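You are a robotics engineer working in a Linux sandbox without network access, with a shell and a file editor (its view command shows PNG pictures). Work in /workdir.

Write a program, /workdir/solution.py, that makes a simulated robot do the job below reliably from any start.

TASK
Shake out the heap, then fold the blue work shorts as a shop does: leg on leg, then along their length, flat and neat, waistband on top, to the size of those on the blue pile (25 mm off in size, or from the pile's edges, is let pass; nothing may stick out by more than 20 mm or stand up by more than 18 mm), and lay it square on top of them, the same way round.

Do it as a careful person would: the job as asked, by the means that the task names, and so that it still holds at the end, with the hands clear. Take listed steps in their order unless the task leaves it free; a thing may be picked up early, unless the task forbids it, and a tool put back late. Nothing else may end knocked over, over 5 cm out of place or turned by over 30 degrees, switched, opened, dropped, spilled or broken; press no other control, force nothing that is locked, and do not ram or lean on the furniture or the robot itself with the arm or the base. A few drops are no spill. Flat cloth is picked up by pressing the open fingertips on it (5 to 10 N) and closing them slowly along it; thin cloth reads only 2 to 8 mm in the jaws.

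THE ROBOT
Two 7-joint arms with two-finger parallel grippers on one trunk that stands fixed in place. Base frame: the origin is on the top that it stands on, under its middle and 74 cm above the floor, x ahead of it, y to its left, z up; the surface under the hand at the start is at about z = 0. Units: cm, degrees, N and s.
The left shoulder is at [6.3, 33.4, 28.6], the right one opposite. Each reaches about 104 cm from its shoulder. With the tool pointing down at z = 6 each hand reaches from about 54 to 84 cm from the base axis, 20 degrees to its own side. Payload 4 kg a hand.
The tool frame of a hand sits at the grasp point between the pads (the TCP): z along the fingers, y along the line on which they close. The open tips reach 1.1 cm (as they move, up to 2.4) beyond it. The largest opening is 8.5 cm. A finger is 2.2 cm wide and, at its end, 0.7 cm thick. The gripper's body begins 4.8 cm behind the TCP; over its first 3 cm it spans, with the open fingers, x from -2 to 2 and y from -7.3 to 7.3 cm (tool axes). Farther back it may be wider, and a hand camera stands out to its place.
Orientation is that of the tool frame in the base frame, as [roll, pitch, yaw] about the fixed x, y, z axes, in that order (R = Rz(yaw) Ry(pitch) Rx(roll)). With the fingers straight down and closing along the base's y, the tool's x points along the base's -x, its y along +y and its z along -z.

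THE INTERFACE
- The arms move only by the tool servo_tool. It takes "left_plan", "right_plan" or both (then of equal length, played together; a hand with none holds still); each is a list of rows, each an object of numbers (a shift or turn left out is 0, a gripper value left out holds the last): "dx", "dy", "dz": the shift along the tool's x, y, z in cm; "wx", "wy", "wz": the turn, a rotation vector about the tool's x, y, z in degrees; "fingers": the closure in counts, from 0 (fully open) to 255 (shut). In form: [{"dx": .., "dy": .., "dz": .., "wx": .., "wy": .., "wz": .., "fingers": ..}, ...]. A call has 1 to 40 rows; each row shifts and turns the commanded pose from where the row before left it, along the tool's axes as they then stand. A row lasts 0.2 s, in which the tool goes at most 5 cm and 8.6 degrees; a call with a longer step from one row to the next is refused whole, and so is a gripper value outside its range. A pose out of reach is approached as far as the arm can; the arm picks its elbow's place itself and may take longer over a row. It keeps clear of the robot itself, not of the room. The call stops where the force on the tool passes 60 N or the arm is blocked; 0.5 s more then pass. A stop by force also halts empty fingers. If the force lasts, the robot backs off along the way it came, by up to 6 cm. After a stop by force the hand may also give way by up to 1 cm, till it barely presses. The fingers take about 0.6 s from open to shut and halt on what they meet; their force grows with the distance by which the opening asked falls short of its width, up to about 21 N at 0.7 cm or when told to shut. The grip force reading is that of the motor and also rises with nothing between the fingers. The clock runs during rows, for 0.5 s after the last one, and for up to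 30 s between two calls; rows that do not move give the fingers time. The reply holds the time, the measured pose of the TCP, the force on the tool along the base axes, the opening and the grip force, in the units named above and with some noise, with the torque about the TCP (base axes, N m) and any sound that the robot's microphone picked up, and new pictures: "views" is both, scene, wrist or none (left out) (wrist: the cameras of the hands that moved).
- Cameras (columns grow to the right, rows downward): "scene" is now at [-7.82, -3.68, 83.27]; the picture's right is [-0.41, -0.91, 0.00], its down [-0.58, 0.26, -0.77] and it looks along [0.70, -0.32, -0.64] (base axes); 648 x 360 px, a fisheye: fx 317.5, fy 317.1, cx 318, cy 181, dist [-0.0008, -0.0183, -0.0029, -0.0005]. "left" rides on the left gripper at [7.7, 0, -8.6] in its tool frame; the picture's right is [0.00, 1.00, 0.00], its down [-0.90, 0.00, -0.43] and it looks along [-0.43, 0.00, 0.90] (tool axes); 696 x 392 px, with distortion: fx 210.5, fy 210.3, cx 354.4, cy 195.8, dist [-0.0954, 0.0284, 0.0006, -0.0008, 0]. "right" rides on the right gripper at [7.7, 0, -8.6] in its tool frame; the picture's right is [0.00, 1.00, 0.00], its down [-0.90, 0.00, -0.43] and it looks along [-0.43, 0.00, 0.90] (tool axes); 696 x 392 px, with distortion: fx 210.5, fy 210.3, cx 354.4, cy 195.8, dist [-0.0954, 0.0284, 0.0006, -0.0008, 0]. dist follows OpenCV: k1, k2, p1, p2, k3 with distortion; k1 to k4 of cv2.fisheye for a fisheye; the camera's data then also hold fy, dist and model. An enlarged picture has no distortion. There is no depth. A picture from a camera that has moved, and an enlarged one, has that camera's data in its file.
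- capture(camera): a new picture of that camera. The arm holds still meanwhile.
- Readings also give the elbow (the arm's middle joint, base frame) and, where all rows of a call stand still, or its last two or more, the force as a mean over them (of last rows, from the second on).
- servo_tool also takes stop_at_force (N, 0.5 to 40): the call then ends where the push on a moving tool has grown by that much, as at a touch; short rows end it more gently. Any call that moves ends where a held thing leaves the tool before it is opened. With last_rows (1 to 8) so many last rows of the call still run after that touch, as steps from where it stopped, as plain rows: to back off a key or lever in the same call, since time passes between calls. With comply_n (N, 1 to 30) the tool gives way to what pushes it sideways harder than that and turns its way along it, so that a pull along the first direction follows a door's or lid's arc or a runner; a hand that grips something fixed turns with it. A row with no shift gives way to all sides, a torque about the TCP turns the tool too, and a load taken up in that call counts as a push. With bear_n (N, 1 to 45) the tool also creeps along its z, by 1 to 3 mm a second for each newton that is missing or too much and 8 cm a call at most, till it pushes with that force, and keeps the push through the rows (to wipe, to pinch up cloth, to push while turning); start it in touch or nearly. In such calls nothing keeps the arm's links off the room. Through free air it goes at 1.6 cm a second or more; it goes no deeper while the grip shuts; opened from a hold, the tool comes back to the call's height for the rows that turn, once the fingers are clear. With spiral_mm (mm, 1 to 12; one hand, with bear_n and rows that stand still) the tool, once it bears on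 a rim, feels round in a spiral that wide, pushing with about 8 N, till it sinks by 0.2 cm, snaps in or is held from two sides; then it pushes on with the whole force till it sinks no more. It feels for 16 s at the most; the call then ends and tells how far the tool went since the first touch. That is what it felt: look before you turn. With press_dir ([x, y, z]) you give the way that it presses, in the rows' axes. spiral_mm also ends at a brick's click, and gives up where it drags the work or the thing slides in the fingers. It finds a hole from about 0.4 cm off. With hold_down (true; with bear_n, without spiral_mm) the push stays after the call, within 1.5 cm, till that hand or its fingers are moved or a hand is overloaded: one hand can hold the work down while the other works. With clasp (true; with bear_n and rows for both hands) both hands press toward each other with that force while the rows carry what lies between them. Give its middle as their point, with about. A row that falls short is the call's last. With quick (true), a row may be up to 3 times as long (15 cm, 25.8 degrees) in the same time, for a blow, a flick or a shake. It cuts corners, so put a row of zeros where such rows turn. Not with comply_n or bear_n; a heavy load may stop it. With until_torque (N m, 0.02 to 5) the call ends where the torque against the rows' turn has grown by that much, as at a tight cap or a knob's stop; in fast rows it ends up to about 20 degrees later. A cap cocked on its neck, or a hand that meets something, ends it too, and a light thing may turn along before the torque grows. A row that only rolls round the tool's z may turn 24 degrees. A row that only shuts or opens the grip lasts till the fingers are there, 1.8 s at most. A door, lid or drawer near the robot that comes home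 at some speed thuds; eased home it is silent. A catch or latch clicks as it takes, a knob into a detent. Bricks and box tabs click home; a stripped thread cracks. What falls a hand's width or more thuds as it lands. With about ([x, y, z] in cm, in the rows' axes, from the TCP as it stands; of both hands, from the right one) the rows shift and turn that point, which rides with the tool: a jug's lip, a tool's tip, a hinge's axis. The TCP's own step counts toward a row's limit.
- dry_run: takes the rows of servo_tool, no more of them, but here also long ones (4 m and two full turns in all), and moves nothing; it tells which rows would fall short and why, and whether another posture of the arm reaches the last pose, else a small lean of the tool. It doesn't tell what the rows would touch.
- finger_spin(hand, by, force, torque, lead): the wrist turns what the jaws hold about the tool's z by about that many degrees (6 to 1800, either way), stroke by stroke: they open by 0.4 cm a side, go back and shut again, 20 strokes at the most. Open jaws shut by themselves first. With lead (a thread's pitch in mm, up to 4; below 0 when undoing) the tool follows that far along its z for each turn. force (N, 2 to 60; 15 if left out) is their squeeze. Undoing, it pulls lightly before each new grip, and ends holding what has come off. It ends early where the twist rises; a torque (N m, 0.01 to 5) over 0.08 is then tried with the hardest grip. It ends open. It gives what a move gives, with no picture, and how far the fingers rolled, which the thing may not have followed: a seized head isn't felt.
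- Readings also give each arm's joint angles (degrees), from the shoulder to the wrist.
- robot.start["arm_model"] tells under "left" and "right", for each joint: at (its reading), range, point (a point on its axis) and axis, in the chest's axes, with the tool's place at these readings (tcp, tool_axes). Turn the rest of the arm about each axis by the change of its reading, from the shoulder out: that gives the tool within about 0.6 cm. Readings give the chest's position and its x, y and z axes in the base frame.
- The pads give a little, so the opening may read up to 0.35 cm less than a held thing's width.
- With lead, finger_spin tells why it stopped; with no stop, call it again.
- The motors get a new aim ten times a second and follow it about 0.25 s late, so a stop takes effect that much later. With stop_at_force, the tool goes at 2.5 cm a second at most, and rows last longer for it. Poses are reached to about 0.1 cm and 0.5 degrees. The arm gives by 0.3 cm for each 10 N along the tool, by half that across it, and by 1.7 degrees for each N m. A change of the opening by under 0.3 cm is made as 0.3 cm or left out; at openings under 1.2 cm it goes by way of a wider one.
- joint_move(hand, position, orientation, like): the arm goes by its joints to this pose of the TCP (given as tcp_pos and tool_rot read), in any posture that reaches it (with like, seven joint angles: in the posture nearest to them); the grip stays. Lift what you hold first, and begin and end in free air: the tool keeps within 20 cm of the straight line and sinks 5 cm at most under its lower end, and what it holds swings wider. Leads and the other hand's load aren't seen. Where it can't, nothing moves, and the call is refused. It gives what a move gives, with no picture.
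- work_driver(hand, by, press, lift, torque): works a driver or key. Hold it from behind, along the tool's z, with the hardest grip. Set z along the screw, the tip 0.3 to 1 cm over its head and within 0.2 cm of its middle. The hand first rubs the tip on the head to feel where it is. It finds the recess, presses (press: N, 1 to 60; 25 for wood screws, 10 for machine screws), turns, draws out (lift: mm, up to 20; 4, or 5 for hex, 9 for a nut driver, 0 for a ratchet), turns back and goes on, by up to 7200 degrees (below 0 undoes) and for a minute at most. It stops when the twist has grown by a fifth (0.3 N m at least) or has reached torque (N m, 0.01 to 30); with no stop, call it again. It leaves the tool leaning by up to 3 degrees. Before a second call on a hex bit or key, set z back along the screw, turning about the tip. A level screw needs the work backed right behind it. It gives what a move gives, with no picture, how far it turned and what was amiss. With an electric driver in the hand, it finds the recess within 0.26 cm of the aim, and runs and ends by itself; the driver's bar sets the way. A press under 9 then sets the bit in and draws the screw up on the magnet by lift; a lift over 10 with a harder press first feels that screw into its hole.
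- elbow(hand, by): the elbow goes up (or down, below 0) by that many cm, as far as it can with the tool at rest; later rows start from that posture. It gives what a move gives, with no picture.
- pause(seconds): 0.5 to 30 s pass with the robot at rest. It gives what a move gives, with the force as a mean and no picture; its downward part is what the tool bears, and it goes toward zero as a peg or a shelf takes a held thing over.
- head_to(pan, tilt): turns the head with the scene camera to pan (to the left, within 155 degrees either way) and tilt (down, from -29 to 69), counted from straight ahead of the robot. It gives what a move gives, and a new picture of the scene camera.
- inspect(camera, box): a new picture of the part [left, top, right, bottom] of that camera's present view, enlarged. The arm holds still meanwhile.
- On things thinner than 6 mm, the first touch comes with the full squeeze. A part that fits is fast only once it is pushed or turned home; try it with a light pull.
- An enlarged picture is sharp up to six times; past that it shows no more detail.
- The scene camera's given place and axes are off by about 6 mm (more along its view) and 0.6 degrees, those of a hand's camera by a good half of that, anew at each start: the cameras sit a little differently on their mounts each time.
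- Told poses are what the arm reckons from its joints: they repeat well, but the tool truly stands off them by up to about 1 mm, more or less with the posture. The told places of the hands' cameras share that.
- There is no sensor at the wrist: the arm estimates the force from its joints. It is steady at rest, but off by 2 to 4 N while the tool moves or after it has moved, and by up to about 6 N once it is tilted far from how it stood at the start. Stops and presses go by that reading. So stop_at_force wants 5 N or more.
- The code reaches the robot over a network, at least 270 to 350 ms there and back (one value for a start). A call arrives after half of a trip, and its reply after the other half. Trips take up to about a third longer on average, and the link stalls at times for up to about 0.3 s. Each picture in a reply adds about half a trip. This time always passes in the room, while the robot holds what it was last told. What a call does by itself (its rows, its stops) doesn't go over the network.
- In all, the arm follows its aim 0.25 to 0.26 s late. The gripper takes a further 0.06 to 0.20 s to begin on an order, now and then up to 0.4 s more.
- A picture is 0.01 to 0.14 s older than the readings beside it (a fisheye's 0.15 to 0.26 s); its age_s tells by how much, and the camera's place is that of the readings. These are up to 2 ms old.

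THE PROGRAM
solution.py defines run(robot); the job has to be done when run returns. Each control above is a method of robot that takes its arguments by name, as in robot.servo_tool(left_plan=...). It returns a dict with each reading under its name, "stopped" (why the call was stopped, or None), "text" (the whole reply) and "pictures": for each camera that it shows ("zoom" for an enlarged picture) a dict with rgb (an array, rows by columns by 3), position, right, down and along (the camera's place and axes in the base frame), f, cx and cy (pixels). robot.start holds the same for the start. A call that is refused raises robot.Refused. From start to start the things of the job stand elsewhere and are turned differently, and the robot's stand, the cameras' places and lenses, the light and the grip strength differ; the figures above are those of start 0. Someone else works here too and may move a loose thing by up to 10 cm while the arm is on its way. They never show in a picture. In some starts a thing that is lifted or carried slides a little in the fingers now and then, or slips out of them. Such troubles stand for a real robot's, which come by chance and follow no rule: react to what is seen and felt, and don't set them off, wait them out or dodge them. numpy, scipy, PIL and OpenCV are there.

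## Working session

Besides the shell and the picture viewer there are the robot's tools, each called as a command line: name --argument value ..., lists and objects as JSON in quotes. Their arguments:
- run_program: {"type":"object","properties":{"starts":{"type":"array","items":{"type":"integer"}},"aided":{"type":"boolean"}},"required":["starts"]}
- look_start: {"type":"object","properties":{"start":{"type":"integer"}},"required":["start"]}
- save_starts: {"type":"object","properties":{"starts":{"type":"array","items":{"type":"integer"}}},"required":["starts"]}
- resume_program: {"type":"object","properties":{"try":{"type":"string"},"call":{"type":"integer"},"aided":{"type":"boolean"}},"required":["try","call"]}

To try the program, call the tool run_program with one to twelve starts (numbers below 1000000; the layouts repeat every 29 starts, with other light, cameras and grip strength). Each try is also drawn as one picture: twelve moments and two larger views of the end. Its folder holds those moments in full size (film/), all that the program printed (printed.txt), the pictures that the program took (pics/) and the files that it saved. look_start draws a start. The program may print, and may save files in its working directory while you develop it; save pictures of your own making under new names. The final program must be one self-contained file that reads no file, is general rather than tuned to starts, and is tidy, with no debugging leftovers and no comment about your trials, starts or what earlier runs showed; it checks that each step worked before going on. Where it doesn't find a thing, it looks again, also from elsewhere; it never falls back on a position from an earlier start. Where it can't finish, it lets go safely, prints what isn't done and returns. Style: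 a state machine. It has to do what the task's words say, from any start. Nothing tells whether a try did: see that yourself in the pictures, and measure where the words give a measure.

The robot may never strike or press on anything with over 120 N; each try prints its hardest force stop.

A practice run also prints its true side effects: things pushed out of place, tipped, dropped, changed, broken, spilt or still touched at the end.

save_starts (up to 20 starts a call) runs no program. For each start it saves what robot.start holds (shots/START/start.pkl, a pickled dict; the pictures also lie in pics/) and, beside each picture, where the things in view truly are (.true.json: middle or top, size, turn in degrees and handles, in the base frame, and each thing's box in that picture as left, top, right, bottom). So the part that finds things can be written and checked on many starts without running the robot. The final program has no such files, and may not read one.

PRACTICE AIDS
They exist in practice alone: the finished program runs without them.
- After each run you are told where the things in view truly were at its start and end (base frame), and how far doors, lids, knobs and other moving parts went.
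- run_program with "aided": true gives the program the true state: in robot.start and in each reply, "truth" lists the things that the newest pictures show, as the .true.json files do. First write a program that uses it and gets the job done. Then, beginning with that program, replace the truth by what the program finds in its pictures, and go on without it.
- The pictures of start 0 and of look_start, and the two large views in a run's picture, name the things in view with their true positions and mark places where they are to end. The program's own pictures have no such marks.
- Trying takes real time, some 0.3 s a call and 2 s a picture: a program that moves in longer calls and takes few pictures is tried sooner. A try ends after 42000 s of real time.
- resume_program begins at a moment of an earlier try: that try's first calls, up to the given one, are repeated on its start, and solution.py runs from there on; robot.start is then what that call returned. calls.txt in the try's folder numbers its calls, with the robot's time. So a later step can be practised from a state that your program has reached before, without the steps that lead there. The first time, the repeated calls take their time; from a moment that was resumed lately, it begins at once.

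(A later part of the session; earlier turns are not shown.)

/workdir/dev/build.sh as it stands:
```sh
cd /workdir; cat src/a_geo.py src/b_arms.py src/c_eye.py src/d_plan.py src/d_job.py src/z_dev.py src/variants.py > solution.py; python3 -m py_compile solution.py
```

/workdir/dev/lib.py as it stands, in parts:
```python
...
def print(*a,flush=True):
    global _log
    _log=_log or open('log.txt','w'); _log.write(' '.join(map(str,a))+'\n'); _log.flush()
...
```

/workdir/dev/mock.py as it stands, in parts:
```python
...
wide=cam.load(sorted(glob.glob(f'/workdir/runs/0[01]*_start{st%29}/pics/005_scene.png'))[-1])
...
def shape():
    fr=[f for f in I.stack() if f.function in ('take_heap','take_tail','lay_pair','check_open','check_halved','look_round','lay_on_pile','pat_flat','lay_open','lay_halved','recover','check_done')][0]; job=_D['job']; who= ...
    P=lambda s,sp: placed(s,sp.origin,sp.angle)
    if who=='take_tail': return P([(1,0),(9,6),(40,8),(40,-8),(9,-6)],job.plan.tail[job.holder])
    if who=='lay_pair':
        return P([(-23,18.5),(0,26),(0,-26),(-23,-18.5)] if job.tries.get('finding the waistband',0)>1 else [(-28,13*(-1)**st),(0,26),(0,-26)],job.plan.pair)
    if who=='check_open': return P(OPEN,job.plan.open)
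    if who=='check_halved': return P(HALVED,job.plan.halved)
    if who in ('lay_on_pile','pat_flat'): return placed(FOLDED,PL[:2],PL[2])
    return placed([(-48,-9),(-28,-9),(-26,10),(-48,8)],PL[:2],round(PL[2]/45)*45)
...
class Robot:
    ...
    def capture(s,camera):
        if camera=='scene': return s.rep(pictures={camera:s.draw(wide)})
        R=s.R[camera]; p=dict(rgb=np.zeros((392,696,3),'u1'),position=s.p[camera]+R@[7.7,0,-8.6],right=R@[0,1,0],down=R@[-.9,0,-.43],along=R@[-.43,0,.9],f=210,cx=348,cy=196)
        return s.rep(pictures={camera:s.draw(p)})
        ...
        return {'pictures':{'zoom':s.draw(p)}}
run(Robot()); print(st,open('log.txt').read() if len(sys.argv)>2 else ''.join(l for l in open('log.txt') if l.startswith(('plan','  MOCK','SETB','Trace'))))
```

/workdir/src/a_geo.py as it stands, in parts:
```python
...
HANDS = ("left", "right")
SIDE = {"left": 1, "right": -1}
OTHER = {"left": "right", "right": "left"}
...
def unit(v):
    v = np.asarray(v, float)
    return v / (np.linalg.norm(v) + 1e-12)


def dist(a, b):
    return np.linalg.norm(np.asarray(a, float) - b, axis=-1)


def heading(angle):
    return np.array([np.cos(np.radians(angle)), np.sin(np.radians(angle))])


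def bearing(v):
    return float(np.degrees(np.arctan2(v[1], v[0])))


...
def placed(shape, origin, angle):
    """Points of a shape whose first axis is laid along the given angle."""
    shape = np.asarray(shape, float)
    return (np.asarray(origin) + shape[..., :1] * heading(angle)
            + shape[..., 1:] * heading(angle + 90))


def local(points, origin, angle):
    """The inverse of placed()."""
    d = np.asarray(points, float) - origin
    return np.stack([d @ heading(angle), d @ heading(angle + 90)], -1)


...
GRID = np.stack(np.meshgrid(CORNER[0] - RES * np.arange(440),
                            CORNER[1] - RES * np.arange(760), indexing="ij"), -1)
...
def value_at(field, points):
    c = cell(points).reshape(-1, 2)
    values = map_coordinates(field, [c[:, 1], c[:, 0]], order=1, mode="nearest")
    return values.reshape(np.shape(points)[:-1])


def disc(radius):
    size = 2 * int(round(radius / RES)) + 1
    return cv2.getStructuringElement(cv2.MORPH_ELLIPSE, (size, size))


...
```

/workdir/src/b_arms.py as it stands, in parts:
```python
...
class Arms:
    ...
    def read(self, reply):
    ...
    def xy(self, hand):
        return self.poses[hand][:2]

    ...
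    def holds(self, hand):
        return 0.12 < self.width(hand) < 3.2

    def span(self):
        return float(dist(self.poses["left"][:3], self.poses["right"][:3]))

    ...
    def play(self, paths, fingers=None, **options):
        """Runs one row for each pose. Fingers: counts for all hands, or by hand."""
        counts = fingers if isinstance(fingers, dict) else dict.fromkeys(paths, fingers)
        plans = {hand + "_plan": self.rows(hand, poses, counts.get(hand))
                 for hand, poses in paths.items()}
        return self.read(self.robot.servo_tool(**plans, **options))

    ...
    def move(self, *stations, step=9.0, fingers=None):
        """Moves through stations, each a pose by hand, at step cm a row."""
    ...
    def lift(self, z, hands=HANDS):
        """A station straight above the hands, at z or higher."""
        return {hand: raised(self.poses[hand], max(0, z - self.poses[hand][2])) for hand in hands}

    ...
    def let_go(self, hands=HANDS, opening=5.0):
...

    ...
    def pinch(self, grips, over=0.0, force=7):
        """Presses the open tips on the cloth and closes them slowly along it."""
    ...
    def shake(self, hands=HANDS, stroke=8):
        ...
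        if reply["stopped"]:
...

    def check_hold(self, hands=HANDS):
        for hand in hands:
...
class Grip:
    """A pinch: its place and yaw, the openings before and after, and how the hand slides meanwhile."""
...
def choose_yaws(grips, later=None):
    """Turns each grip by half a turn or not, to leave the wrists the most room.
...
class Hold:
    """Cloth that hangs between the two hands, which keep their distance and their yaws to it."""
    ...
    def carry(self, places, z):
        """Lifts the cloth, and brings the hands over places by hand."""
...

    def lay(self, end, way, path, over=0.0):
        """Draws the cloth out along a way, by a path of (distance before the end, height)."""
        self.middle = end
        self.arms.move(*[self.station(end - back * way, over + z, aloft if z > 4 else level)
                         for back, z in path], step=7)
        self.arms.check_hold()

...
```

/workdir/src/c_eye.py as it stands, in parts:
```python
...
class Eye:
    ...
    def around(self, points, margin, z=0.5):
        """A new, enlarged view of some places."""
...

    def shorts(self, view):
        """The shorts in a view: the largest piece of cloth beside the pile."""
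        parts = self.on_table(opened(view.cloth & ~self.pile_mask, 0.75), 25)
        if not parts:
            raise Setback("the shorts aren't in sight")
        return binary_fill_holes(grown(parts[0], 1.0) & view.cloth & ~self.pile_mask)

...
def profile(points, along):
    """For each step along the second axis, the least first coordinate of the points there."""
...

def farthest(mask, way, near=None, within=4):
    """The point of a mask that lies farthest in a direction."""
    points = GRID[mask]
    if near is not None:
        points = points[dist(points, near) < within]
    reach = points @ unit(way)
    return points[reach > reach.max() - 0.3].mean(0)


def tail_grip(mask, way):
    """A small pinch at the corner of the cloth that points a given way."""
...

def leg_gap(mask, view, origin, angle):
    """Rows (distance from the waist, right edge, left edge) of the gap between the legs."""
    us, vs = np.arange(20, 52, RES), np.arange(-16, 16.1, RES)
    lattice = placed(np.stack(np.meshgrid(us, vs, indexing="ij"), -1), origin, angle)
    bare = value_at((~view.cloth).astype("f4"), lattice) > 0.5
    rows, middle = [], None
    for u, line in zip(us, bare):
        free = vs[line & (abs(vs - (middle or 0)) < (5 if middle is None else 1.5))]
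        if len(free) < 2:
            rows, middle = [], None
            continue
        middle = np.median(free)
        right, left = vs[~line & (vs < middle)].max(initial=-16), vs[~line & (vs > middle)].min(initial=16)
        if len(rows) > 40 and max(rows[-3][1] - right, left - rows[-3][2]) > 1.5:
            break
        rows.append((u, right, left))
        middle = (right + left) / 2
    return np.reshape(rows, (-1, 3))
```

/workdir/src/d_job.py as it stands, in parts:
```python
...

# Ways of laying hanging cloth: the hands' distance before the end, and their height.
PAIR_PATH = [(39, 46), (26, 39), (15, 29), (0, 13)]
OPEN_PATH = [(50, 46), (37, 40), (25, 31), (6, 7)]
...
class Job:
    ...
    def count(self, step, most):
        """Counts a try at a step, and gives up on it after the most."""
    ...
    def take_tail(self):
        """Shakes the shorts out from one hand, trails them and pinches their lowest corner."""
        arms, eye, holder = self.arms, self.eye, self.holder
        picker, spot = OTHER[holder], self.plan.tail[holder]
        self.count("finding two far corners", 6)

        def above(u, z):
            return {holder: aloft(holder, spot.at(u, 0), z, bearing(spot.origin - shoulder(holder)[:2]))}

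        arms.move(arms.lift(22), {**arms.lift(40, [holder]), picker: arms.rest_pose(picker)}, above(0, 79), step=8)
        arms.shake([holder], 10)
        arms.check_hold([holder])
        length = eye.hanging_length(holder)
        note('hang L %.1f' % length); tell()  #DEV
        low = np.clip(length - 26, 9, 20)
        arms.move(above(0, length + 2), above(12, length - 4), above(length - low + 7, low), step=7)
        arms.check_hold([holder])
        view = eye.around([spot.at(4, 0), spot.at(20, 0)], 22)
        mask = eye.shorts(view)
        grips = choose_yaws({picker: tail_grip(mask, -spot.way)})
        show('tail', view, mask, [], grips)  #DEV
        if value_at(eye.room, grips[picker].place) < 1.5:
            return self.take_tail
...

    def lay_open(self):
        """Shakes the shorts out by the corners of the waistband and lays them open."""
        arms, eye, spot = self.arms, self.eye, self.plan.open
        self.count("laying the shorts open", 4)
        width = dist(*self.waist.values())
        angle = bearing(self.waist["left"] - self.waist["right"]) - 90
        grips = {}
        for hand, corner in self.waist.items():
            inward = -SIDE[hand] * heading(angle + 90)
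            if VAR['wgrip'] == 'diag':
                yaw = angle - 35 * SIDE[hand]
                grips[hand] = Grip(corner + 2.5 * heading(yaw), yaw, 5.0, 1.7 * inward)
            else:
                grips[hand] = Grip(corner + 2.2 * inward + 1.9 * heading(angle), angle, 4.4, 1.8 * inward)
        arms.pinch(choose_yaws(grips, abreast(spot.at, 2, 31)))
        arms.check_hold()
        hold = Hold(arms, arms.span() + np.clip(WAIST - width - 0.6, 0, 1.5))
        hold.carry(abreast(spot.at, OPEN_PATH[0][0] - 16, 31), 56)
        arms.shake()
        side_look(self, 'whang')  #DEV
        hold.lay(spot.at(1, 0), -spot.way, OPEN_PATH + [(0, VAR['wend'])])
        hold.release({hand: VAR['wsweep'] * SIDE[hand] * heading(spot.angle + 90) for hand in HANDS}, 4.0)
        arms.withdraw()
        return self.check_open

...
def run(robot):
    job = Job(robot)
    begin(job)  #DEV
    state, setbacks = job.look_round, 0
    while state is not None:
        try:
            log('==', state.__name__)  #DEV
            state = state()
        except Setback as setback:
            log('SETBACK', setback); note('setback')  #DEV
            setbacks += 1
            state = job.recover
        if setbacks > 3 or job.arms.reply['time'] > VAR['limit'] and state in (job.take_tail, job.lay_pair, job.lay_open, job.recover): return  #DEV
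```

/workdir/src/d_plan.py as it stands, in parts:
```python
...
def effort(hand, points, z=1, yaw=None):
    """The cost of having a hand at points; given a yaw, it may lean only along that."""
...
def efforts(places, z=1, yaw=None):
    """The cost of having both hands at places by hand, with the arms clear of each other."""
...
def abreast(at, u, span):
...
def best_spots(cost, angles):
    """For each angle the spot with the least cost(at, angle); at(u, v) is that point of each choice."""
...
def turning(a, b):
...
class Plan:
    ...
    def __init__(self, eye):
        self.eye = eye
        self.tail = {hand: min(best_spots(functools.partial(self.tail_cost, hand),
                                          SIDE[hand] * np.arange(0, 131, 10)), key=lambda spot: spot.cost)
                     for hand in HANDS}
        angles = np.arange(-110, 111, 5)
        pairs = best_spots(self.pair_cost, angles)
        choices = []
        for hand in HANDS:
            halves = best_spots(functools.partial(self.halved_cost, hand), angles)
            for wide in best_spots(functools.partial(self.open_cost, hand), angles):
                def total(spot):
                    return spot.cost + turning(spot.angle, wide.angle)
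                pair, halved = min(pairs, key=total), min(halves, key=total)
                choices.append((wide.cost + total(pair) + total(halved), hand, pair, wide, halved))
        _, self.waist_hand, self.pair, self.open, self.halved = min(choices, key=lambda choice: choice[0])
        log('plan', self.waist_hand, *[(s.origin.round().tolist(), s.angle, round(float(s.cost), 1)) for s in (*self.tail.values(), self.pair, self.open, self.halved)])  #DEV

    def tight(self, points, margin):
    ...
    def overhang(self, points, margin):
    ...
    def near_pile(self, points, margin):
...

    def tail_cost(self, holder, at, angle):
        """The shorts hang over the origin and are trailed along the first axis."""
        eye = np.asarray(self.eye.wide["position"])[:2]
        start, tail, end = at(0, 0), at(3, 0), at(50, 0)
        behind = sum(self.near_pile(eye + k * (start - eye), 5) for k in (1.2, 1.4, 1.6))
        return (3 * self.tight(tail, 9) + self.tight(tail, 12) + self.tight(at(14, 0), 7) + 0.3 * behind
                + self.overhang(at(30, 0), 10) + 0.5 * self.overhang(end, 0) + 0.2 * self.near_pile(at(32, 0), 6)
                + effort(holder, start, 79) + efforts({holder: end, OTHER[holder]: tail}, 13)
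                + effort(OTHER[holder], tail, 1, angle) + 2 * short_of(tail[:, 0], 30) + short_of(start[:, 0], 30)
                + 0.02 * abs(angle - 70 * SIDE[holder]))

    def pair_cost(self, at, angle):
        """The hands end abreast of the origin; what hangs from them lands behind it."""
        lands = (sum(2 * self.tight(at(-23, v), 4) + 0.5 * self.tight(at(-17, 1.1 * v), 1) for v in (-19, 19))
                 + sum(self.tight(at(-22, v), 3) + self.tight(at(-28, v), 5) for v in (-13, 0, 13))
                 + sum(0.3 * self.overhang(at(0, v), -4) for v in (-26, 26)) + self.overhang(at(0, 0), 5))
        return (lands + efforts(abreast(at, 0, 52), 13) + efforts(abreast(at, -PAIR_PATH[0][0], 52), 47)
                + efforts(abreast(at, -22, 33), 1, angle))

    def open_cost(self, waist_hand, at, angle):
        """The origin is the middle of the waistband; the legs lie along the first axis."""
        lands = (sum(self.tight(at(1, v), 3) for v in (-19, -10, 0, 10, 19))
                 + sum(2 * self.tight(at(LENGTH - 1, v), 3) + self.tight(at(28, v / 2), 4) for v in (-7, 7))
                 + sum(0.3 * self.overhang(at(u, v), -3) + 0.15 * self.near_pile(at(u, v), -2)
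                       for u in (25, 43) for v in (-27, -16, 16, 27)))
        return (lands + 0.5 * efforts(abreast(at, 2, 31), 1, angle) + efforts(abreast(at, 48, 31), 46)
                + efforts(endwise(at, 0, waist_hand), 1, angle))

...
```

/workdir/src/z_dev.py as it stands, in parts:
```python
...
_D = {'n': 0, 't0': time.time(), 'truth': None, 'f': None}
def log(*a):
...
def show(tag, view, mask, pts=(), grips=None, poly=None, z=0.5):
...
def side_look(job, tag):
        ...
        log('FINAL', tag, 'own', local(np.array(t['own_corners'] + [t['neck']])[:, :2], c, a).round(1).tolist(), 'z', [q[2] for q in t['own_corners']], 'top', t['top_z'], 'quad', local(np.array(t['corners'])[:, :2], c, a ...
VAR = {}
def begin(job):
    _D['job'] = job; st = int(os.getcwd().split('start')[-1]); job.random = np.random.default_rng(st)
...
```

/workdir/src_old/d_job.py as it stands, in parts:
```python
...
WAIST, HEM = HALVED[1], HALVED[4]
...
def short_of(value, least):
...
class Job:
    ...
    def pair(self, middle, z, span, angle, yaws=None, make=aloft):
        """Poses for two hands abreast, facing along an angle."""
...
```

View /workdir/dev/m.png

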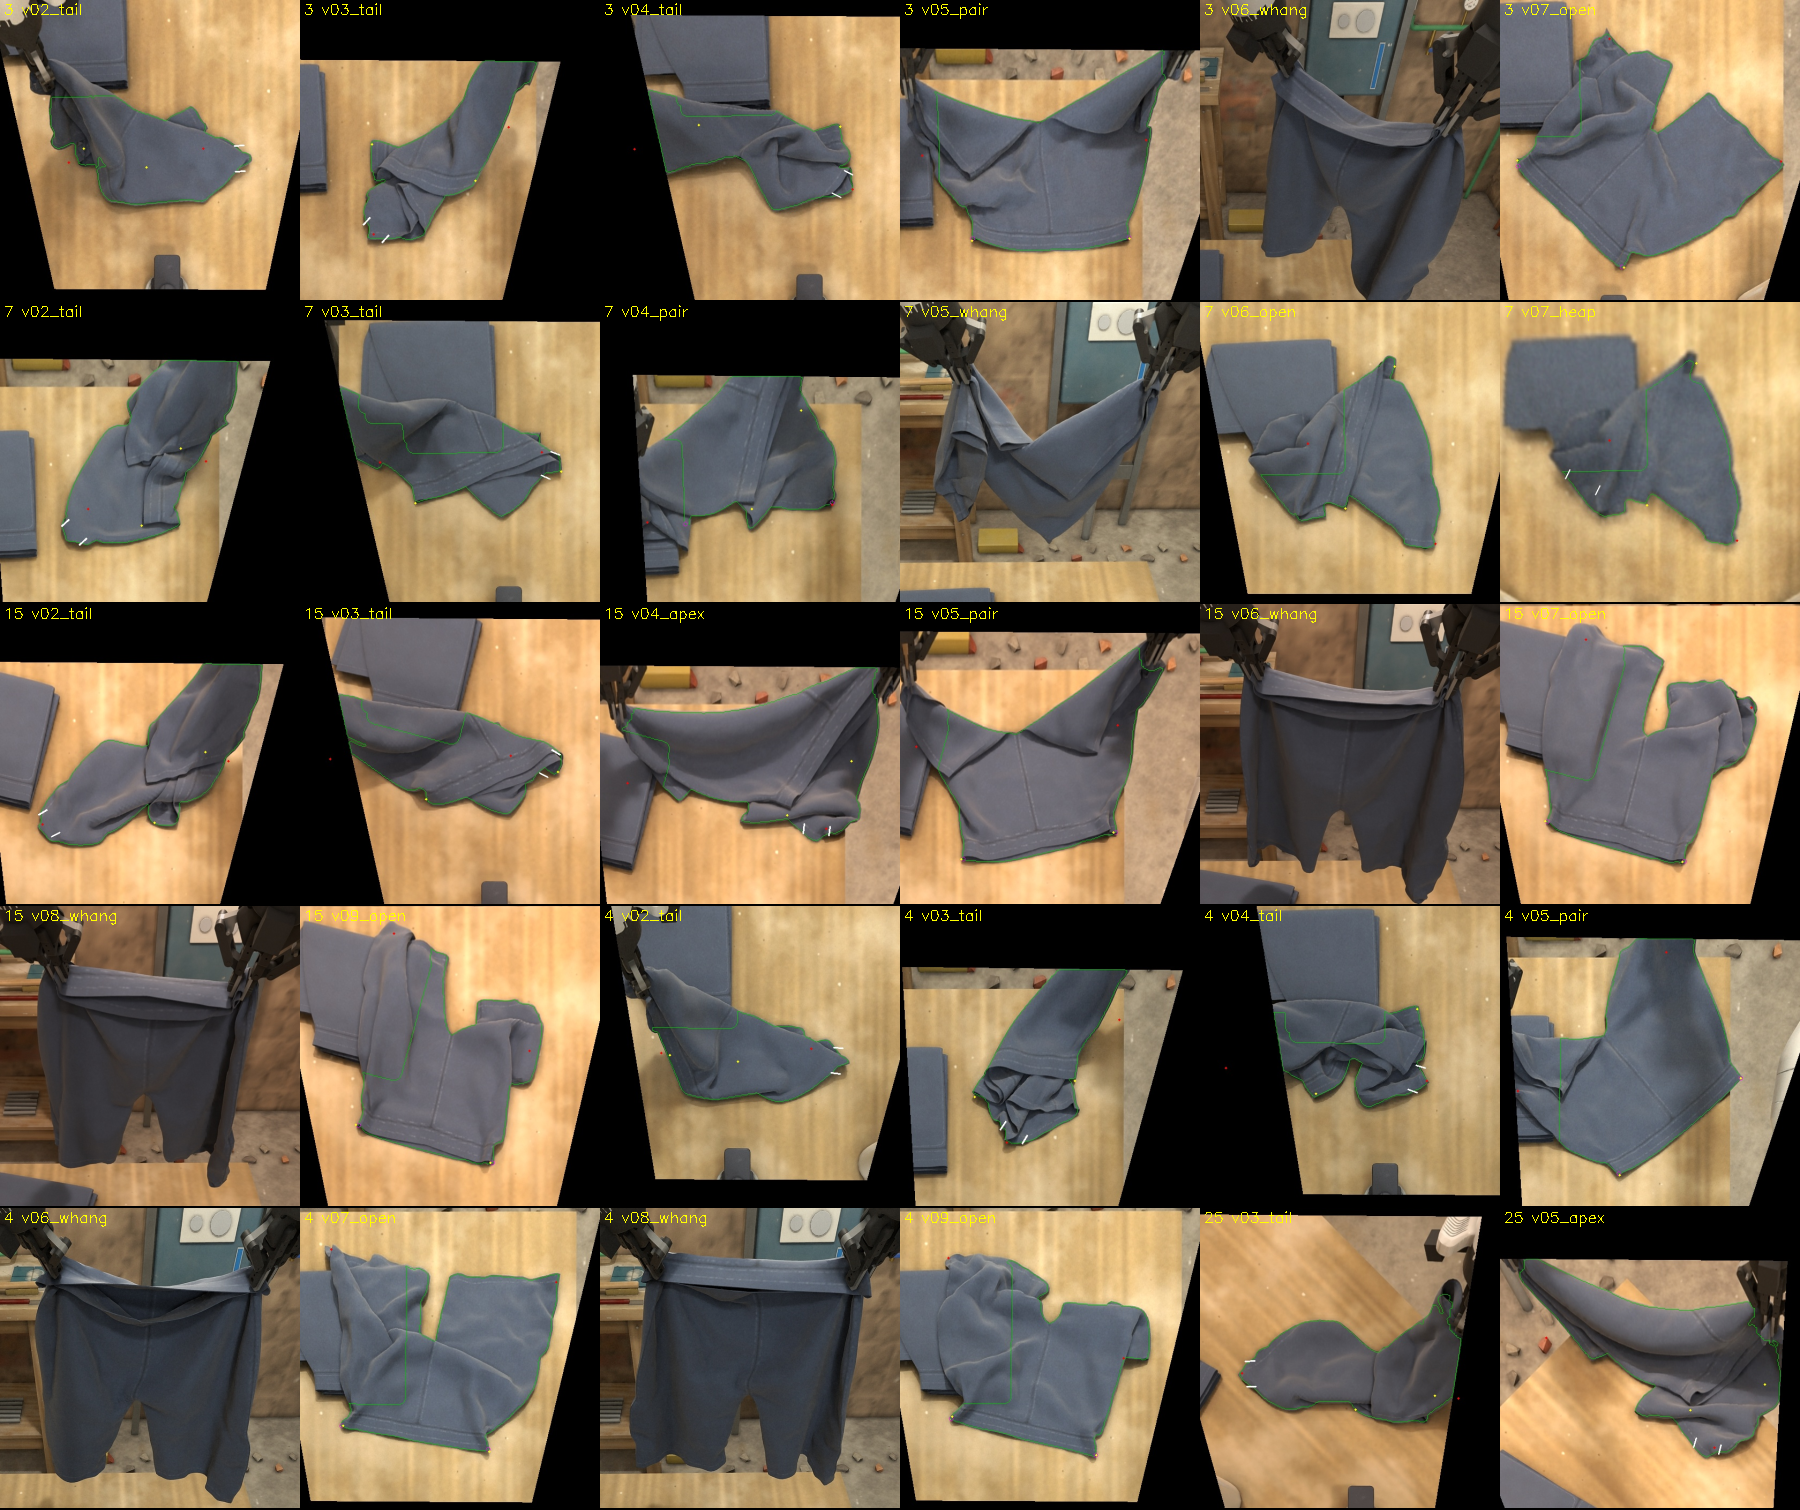

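```bash
cd /workdir; cut -c1-150 runs/032_start17/calls.txt | head -90
```

```text
1 6.2 s joint_move
2 16.4 s joint_move
3 17.9 s head_to
4 20.7 s servo_tool
5 21.1 s inspect
6 21.7 s inspect
7 24.0 s servo_tool
8 24.4 s inspect
9 25.0 s inspect
10 27.9 s servo_tool
11 29.3 s capture
12 30.2 s inspect
13 35.9 s capture
14 40.5 s servo_tool
15 45.7 s servo_tool
16 50.0 s servo_tool
17 51.8 s servo_tool
18 56.2 s servo_tool
19 56.6 s capture
20 60.9 s servo_tool
21 61.3 s inspect
22 65.7 s servo_tool
23 74.5 s servo_tool
24 76.0 s servo_tool
25 78.4 s servo_tool
26 82.0 s servo_tool
27 86.3 s servo_tool
28 86.7 s capture
29 90.4 s servo_tool
30 90.8 s inspect
31 94.9 s servo_tool
32 99.1 s servo_tool
33 100.4 s servo_tool
34 102.0 s servo_tool
35 105.5 s servo_tool
36 109.8 s servo_tool
37 110.2 s capture
38 114.1 s servo_tool
39 114.5 s inspect
40 118.6 s servo_tool
41 127.7 s servo_tool
42 131.9 s servo_tool
43 135.4 s servo_tool
44 139.5 s servo_tool
45 139.9 s inspect
46 143.0 s servo_tool
47 146.0 s servo_tool
48 149.6 s servo_tool
49 153.3 s servo_tool
50 156.4 s servo_tool
51 156.8 s inspect
52 161.3 s servo_tool
53 163.6 s servo_tool
54 167.5 s servo_tool
55 167.9 s inspect
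56 172.3 s servo_tool
57 177.0 s servo_tool
58 178.3 s servo_tool
59 181.7 s servo_tool
60 190.7 s servo_tool
61 194.1 s servo_tool
62 196.6 s servo_tool
63 197.0 s inspect
64 200.7 s servo_tool
65 203.0 s servo_tool
66 206.1 s servo_tool
67 206.4 s inspect
68 207.4 s inspect
69 212.5 s servo_tool
70 217.3 s servo_tool
71 221.1 s servo_tool
72 224.0 s servo_tool
73 224.4 s inspect
74 227.8 s servo_tool
75 229.8 s servo_tool
76 234.0 s servo_tool
77 234.4 s inspect
78 241.0 s servo_tool
79 244.7 s servo_tool
80 247.5 s servo_tool
81 251.1 s servo_tool
82 254.6 s servo_tool
83 257.7 s servo_tool
84 258.1 s inspect
```

```bash
cd /workdir; cp solution.py /tmp/sol_032.py; cat > solution.py <<'E'
import time
def run(robot):
    print('start', time.time())
    for i in range(3): robot.capture(camera='scene')
    print('end', time.time())
E
```

```text
(no output)
```

run_program --starts '[2]' --aided true

```text
start 2: the program ran to its end; ended at 1 s after 3 calls; force stops 0; side effects: none; picture: runs/033_start2/film.png
truly, at the start (base frame, cm): blue work shorts middle [60.0, -19.2, 3.2], its own corners (two of the hem, then the upper outer ends) [[54.3, -16.6, 0.1], [58.9, -26.7, 0.1], [57.1, -28.9, 2.6], [50.1, -17.3, 0.5]], the middle of its top edge [61.2, -27.7, 4.5], 19% lying open; folded blue work shorts middle [57.2, 22.9, 2.4], turned 102.0 degrees; folded blue work shorts middle [58.9, 22.6, 0.8], turned 100.0 degrees
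truly, at the end (base frame, cm): blue work shorts middle [60.0, -19.2, 3.2], its own corners (two of the hem, then the upper outer ends) [[54.3, -16.6, 0.1], [58.9, -26.7, 0.1], [57.1, -28.9, 2.6], [50.1, -17.3, 0.5]], the middle of its top edge [61.2, -27.7, 4.5], 19% lying open; folded blue work shorts middle [57.2, 22.9, 2.4], turned 102.0 degrees; folded blue work shorts middle [58.9, 22.6, 0.8], turned 100.0 degrees
start 1798685780.4977484
end 1798685783.5856445
```

run_program --starts '[3]' --aided true

```text
start 3: the program ran to its end; ended at 1 s after 3 calls; force stops 0; side effects: none; picture: runs/034_start3/film.png
truly, at the start (base frame, cm): blue work shorts middle [61.5, -17.7, 3.2], its own corners (two of the hem, then the upper outer ends) [[55.7, -15.4, 0.1], [61.0, -25.2, 0.1], [59.3, -27.5, 2.6], [51.5, -16.5, 0.5]], the middle of its top edge [63.4, -26.1, 4.5], 20% lying open; folded blue work shorts middle [61.6, 25.4, 2.4], turned 93.0 degrees; folded blue work shorts middle [63.5, 25.6, 0.8], turned 90.0 degrees
truly, at the end (base frame, cm): blue work shorts middle [61.5, -17.7, 3.2], its own corners (two of the hem, then the upper outer ends) [[55.7, -15.4, 0.1], [61.0, -25.2, 0.1], [59.3, -27.5, 2.6], [51.5, -16.5, 0.5]], the middle of its top edge [63.4, -26.1, 4.5], 20% lying open; folded blue work shorts middle [61.6, 25.4, 2.4], turned 93.0 degrees; folded blue work shorts middle [63.5, 25.6, 0.8], turned 90.0 degrees
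start 1798685805.4453242
end 1798685807.896609
```

```bash
cd /workdir; cat runs/033_*/printed.txt runs/034_*/printed.txt
```

```text
start 1798685780.4977484
end 1798685783.5856445
start 1798685805.4453242
end 1798685807.896609
```

```bash
cd /workdir; python3 - <<'E'
import re
s=open('src/c_eye.py').read()
a=s.index('def farthest(mask'); b=s.index('def leg_gap(')
s=s[:a]+'''def tail_grip(mask, way, keen):
    """A small pinch at the corner of the cloth that points a given way.

    A right-angled corner counts as lying keen cm farther out than it does.
    """
    kernel = disc(4).astype("f4")
    cover = cv2.filter2D(mask.astype("f4"), -1, kernel / kernel.sum())
    points = GRID[mask]
    apex = points[(points @ way - 4 * keen * np.maximum(cover[mask], 0.2)).argmax()]
    inward = unit(points[dist(points, apex) < 6].mean(0) - apex)
    return Grip(apex + 2.4 * inward, bearing(inward), 6.0)


def waist_corners(mask, angle):
    """The corners by hand of a waistband from which the cloth runs on along an angle, or None."""
    for _ in range(2):
        points = local(GRID[mask], (0, 0), angle)
        rim = points[points[:, 0] < points[:, 0].min() + 12]
        ends = {hand: placed(rim[(SIDE[hand] * rim[:, 1] - rim[:, 0]).argmax()], (0, 0), angle)
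                for hand in HANDS}
        angle = bearing(ends["left"] - ends["right"]) - 90
    width = dist(ends["left"], ends["right"])
    log('waist width %.1f angle %.0f' % (width, angle))  #DEV
    if not WAIST - 7 < width < WAIST + 2.5:
        return None
    along = np.arange(1, width - 1, 0.5)
    edge = np.minimum(profile(local(GRID[mask], ends["right"], angle), along), 20)
    bow = np.polyval(np.polyfit(along, edge, 2), along)
    log('  edge', np.percentile(edge, [0, 10, 50, 90, 100]).round(1), 'rough', np.percentile(abs(edge - bow), 90).round(2))  #DEV
    return ends if abs(bow).max() < 5 and np.percentile(abs(edge - bow), 90) < 0.9 else None


'''+s[b:]
s=s.replace('''    def shorts(self, view):''','''    def free(self, points):
        """Whether points all lie on the table, in sight and off the pile."""
        return bool(np.all(value_at(self.in_sight, points) > -1) and np.all(value_at(self.off_pile, points) > 0.6))

    def shorts(self, view):''')
open('src/c_eye.py','w').write(s)

s=open('src/d_plan.py').read()
a=s.index('    def tail_cost('); b=s.index('    def open_cost(')
s=s[:a]+'''    def tail_cost(self, holder, at, angle):
        """The shorts hang over the origin and are trailed along the first axis."""
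        eye = np.asarray(self.eye.wide["position"])[:2]
        start, tail, end = at(0, 0), at(14, 0), at(TRAIL, 0)
        behind = sum(self.near_pile(eye + k * (start - eye), 5) for k in (1.2, 1.4, 1.6))
        return (self.tight(at(4, 0), 8) + 2 * self.tight(tail, 9) + self.tight(tail, 12) + self.tight(at(24, 0), 8)
                + 0.3 * behind + self.overhang(at(34, 0), 10) + 0.5 * self.overhang(end, 0)
                + 0.2 * self.near_pile(at(34, 0), 6)
                + effort(holder, start, 79) + efforts({holder: end, OTHER[holder]: tail}, 25)
                + effort(OTHER[holder], tail, 1, angle) + short_of(tail[:, 0], 30) + short_of(start[:, 0], 28)
                + 0.02 * abs(angle - 70 * SIDE[holder]))

    def pair_cost(self, lags, at, angle):
        """The hands end abreast of the origin; what hangs from them lands behind it by one of the lags."""
        lands = sum(2 * self.tight(at(-lag, v), 5) + 0.5 * self.tight(at(7 - lag, 1.1 * v), 1)
                    + self.tight(at(-lag - 3, v / 3), 4) for lag in lags for v in (-19, 19)) / len(lags)
        return (lands + sum(0.3 * self.overhang(at(0, v), -4) for v in (-26, 26)) + self.overhang(at(0, 0), 5)
                + efforts(abreast(at, 0, 52), 13) + efforts(abreast(at, -PAIR_PATH[0][0], 52), 47)
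                + efforts(abreast(at, -np.mean(lags), 33), 1, angle))

    def shift_pair(self, lag):
        """Finds the best spot for cloth that is known to land so far behind the hands."""
        self.pair = min(best_spots(functools.partial(self.pair_cost, [lag]), np.arange(-70, 71, 10)),
                        key=lambda spot: spot.cost + turning(spot.angle, self.open.angle))
        log('pair', lag, self.pair.origin, self.pair.angle, self.pair.cost)  #DEV

'''+s[b:]
s=s.replace("pairs = best_spots(self.pair_cost, angles)","pairs = best_spots(functools.partial(self.pair_cost, (14, 20, 26)), angles)")
open('src/d_plan.py','w').write(s)

s=open('src/d_job.py').read()
s=s.replace("# Ways of laying","TRAIL = 50              # how far one hand trails the hanging shorts\n\n# Ways of laying")
a=s.index('        low = np.clip(length - 26'); b=s.index('    def lay_open(')
s=s[:a]+'''        top, low = min(length + 12, 77), max(length - 28, 12)
        arms.move(above(0, top), above(28, top - 18), above(TRAIL, low), step=6)
        arms.check_hold([holder])
        view = eye.around([spot.at(6, 0), spot.at(24, 0)], 22)
        mask = eye.shorts(view)
        grips = choose_yaws({picker: tail_grip(mask, -spot.way, 2.5)})
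        show('tail', view, mask, [], grips)  #DEV
        if value_at(eye.room, grips[picker].place) < 1.5:
            return self.take_tail
        arms.pinch(grips)
        if not arms.holds(picker):
            return self.take_tail
        self.span = max(low + dist(arms.xy(holder), arms.xy(picker)) - 15, arms.span())
        log('span', round(self.span, 1), round(arms.span(), 1))  #DEV
        self.holder = picker
        if self.by_corner and self.span > 42:
            self.regrips, self.shifted = 0, False
            return self.lay_pair
        arms.move(arms.lift(12, [picker]))
        arms.let_go([holder])
        self.by_corner = True
        return self.take_tail

    def lay_pair(self):
        """Spreads the shorts by two far corners. These are both hems once the waistband lands last."""
        arms, eye, spot = self.arms, self.eye, self.plan.pair
        hold = Hold(arms, min(self.span, 52), yaw=-90)
        hold.carry(abreast(spot.at, -PAIR_PATH[0][0] + 6, 52), 56)
        arms.shake()
        hold.lay(spot.origin, spot.way, PAIR_PATH)
        view = eye.around([spot.at(-20, 14), spot.at(-20, -14)], 22)
        mask = eye.shorts(view)
        self.waist = waist_corners(mask, spot.angle)
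        if self.waist is not None and eye.free(list(self.waist.values())):
            show('pair', view, mask, list(self.waist.values()))  #DEV
            arms.let_go()
            return self.lay_open
        grip = tail_grip(mask, -spot.way, 5)
        hand = min(HANDS, key=lambda hand: dist(grip.place, arms.xy(hand)))
        show('apex', view, mask, [], {hand: grip})  #DEV
        u, v = local(GRID[mask], spot.origin, spot.angle).T
        rear = u < u.min() + 7
        in_reach = value_at(eye.room, grip.place) > 2
        if not self.shifted and not eye.free(GRID[mask][rear]) and (np.ptp(v[rear]) > 20 or not in_reach):
            self.shifted = True
            self.plan.shift_pair(-u.min())
            return self.lay_pair
        if self.regrips < 2 and in_reach:
            arms.let_go([hand])
            arms.pinch(choose_yaws({hand: grip}))
            if arms.holds(hand):
                self.holder, self.span = hand, max(arms.span(), 44)
                self.regrips, self.shifted = self.regrips + 1, False
                return self.lay_pair
            self.holder = OTHER[hand]
        arms.let_go([OTHER[self.holder]])
        return self.take_tail

'''+s[b:]
s=s.replace('''        self.count("finding two far corners", 6)\n''','')
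s=s.replace('''            else:
                grips[hand] = Grip(corner + 2.2 * inward + 1.9 * heading(angle), angle, 4.4, 1.8 * inward)
''','''            elif VAR['wgrip'] == 'peg':
                grips[hand] = Grip(corner + 1.9 * inward + 2.3 * heading(angle), angle + 90, 4.6)
            else:
                grips[hand] = Grip(corner + 2.2 * inward + 1.9 * heading(angle), angle, 4.4, 1.8 * inward)
''')
s=s.replace('''        hold.carry(abreast(spot.at, OPEN_PATH[0][0] - 16, 31), 56)
''','''        if VAR.get('lays'): return wlab(self, hold)  #DEV
        hold.carry(abreast(spot.at, OPEN_PATH[0][0] - 16, 31), 56)
''')
s=s.replace("and state in (job.take_tail, job.lay_pair, job.lay_open, job.recover)","and state in (job.take_tail, job.lay_pair, job.recover)")
open('src/d_job.py','w').write(s)

s=open('src/b_arms.py').read()
s=s.replace("def lay(self, end, way, path, over=0.0):","def lay(self, end, way, path, over=0.0, step=7.0):").replace("for back, z in path], step=7)","for back, z in path], step=step)")
open('src/b_arms.py','w').write(s)

s=open('src/z_dev.py').read()
s=s.replace("VAR = {}\n",'''def wlab(job, hold):
    arms, eye = job.arms, job.eye; T = GRID[eye.table & (abs(GRID[..., 1] + 18) < 1)]; far = T[:, 0].max(); log('far', far)
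    for kind in VAR['lays']:
        spot = job.plan.open; end, way = spot.at(1, 0), -spot.way
        if kind[0] == 'F': way = heading(-3); end = np.array([min(far - 5, 72), -19.0])
        if kind[0] == 'E': way = heading(172); end = np.array([far - 50, -12.0])
        ax = heading(bearing(way) + (90 if kind[0] == 'F' else -90))
        at = lambda back: {h: end - back * way + SIDE[h] * 15 * ax for h in HANDS}
        step = 7
        if 'fling' in kind:
            hold.carry(at(0), 50); step = 14.9; path = [(40, 47), (2, 5), (0, 3)]
        elif kind[0] == 'E':
            hold.carry(at(57), 50); path = [(57, 12), (50, 6), (0, 4)]; step = 5.5
        else:
            hold.carry(at(47), 54); arms.shake(stroke=7); arms.play({h: [arms.poses[h]] * 2 for h in HANDS})
            path = [(48, 46), (34, 40), (23, 30), (6, 7), (0, 3)]
            if 'slow' in kind: step = 3
            if 'fast' in kind: step = 14.9; path = [(46, 46), (25, 30), (0, 3)]
            if 'low' in kind: path = [(48, 45), (40, 40), (30, 22), (20, 6), (0, 3)]
            if kind in ('N', 'F'): side_look(job, 'hang' + kind)
        hold.lay(end, way, path, step=step)
        if 'wave' in kind:
            hold.lay(end, way, [(13, 27), (0, 3), (-4, 3)], step=14.9)
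        view = eye.around([end - u * way + v * ax for u in (8, 38) for v in (-14, 14)], 16)
        show('lay' + kind, view, None, poly=np.array([end - u * way + v * ax for u, v in ((0, 19), (45, 29), (45, -29), (0, -19))]))
        t = _D['truth']; o = np.array(t['own_corners'])[:, :2] - end
        log('LAY', kind, t['lies_open'], t['top_z'], np.c_[o @ -way, o @ ax][:2].round().tolist())
VAR = {}
''')
open('src/z_dev.py','w').write(s)
E
cat > src/variants.py <<'E'
BASE = dict(limit=185, wgrip='diag', wend=2.0, wsweep=3.0, nopen=4.5, hstretch=0.0, hend=2.0, hsweep=3.0, hfit=0.25, fopen=5.0, fback=1.8, fend=2.5, fsweep=0.0)
L1 = ['N', 'F', 'N', 'Nfling', 'Nfast', 'Nslow', 'Ffling', 'E']
L2 = ['F', 'Nfling', 'Nlow', 'E', 'Fslow', 'F', 'Nwave', 'Nfling']
VARIANTS = {'*': dict(BASE, lays=L1)}
for i, st in enumerate([3, 10, 11, 5, 8, 21, 28, 17, 15, 27, 2, 16]):
    VARIANTS[st] = dict(BASE, wgrip=('diag', 'perp', 'peg')[i % 3], lays=(L1, L2)[i % 2])
E
python3 - <<'E'
s=open('/workdir/dev/mock.py').read()
s=s.replace("job.tries.get('finding the waistband',0)>1","job.regrips>0").replace("[(1,0),(9,6),(40,8),(40,-8),(9,-6)]","[(12,0),(20,6),(45,8),(45,-8),(20,-6)]")
s=s.replace("run(Robot());","_D['truth']={'own_corners':[[0,0,0]]*4,'neck':[0,0,0],'top_z':0,'lies_open':0,'corners':[[0,0,0]]*4}\nrun(Robot());")
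open('/workdir/dev/mock.py','w').write(s)
E
sh dev/build.sh; for s in 3 11 28 17; do echo $s; done | xargs -P 2 -I{} sh -c 'OMP_NUM_THREADS=1 python3 dev/mock.py {} > /tmp/mock{}.txt 2>&1'; for s in 3 11 28 17; do cut -c1-200 /tmp/mock$s.txt; done; grep -E "^(==|span|waist|LAY|pair)" /tmp/mock_start3/log.txt; tail -3 /tmp/mock_start3/log.txt | cut -c1-100
```

```text
Traceback (most recent call last):
  File "/workdir/dev/mock.py", line 6, in <module>
    TB=pickle.load(open('/workdir/dev/tables.pkl','rb'))[st%29]; PL=pickle.load(open('/workdir/dev/piles.pkl','rb'))[st%29]
       ~~~~~~~~~~~~~~~~~~~~~~~~~~~~~~~~~~~~~~~~~~~~~~~~~^^^^^^^
KeyError: 16
Traceback (most recent call last):
  File "/workdir/dev/mock.py", line 6, in <module>
    TB=pickle.load(open('/workdir/dev/tables.pkl','rb'))[st%29]; PL=pickle.load(open('/workdir/dev/piles.pkl','rb'))[st%29]
       ~~~~~~~~~~~~~~~~~~~~~~~~~~~~~~~~~~~~~~~~~~~~~~~~~^^^^^^^
KeyError: 16
Traceback (most recent call last):
  File "/workdir/dev/mock.py", line 6, in <module>
    TB=pickle.load(open('/workdir/dev/tables.pkl','rb'))[st%29]; PL=pickle.load(open('/workdir/dev/piles.pkl','rb'))[st%29]
       ~~~~~~~~~~~~~~~~~~~~~~~~~~~~~~~~~~~~~~~~~~~~~~~~~^^^^^^^
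KeyError: 16
Traceback (most recent call last):
  File "/workdir/dev/mock.py", line 6, in <module>
    TB=pickle.load(open('/workdir/dev/tables.pkl','rb'))[st%29]; PL=pickle.load(open('/workdir/dev/piles.pkl','rb'))[st%29]
       ~~~~~~~~~~~~~~~~~~~~~~~~~~~~~~~~~~~~~~~~~~~~~~~~~^^^^^^^
KeyError: 16
== look_round
== take_heap
== take_tail
== take_tail
== lay_pair
waist width 45.4 angle -41
== lay_pair
waist width 36.9 angle -5
== lay_open
== check_open
waist width 36.9 angle -45
== lay_halved
== check_halved
== lay_on_pile
== pat_flat
show placed t 149.9 cpu 28 | l [40.0,56.0,26.0,0.0,0.0,-0.0] F[0,0,0] w3.5 J[-34,0,0,0,0,0,0] | r [4
== pat_flat
show final t 168.3 cpu 31 | l [40.0,56.0,26.0,0.0,0.0,-0.0] F[0,0,0] w3.5 J[-34,0,0,0,0,0,0] | r [40
```

```bash
cd /workdir; python3 dev/plan.py 1 4 13 11 3 2 0 9 12 20 19 25 | cut -c1-200
```

```text
1 plan left ([29.0, -26.0], 40.0, 2.5) ([65.0, 0.0], -130.0, 3.6) ([58.0, 9.0], 65.0, 4.2) ([24.0, 9.0], -30.0, 3.0) ([18.0, -15.0], -30.0, 1.0)
4 plan left ([29.0, -18.0], 20.0, 2.7) ([41.0, -6.0], -40.0, 1.8) ([68.0, -6.0], 50.0, 2.9) ([29.0, -3.0], -10.0, 3.9) ([23.0, -15.0], -30.0, 0.4)
13 plan left ([29.0, -26.0], 40.0, 2.6) ([35.0, -2.0], -50.0, 2.5) ([62.0, -3.0], 50.0, 5.9) ([23.0, -3.0], -10.0, 5.2) ([16.0, -14.0], -25.0, 0.9)
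11 plan left ([29.0, -12.0], 70.0, 1.2) ([40.0, 0.0], -50.0, 1.6) ([65.0, -10.0], 10.0, 0.4) ([29.0, 10.0], -50.0, 1.7) ([22.0, -6.0], -45.0, 0.6)
3 plan left ([29.0, -12.0], 70.0, 1.2) ([36.0, 0.0], -50.0, 1.6) ([77.0, -18.0], -5.0, 0.6) ([29.0, 9.0], -45.0, 1.6) ([22.0, -8.0], -45.0, 0.5)
2 plan left ([29.0, -12.0], 80.0, 1.4) ([38.0, -2.0], -40.0, 1.8) ([64.0, -2.0], 50.0, 1.0) ([28.0, -2.0], -5.0, 3.0) ([20.0, -14.0], -25.0, 0.4)
0 plan right ([29.0, -18.0], 70.0, 1.7) ([29.0, 6.0], -70.0, 1.2) ([64.0, -16.0], 10.0, 0.6) ([32.0, -21.0], 65.0, 2.1) ([26.0, -16.0], 20.0, 5.3)
9 plan right ([29.0, -9.0], 80.0, 1.4) ([34.0, 2.0], -70.0, 1.2) ([65.0, -22.0], 10.0, 0.0) ([34.0, -22.0], 60.0, 1.4) ([40.0, -28.0], 45.0, 3.2)
12 plan left ([30.0, -30.0], 90.0, 3.1) ([29.0, 22.0], -80.0, 2.2) ([62.0, -12.0], 15.0, 3.5) ([34.0, 8.0], -75.0, 5.3) ([16.0, -10.0], -65.0, 7.7)
20 plan left ([28.0, -22.0], 80.0, 5.1) ([29.0, 24.0], -80.0, 2.2) ([60.0, -18.0], 10.0, 5.7) ([34.0, -2.0], -80.0, 8.3) ([14.0, 9.0], -45.0, 15.8)
19 plan right ([29.0, -12.0], 70.0, 1.2) ([32.0, 27.0], -90.0, 2.8) ([68.0, 22.0], -20.0, 0.0) ([29.0, 3.0], 50.0, 9.1) ([42.0, -9.0], 45.0, 0.1)
25 plan right ([29.0, -12.0], 70.0, 1.2) ([34.0, 22.0], -90.0, 2.3) ([68.0, 16.0], -20.0, 0.0) ([28.0, -3.0], 45.0, 4.7) ([44.0, -12.0], 45.0, 0.1)
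2.0182673931121826
```

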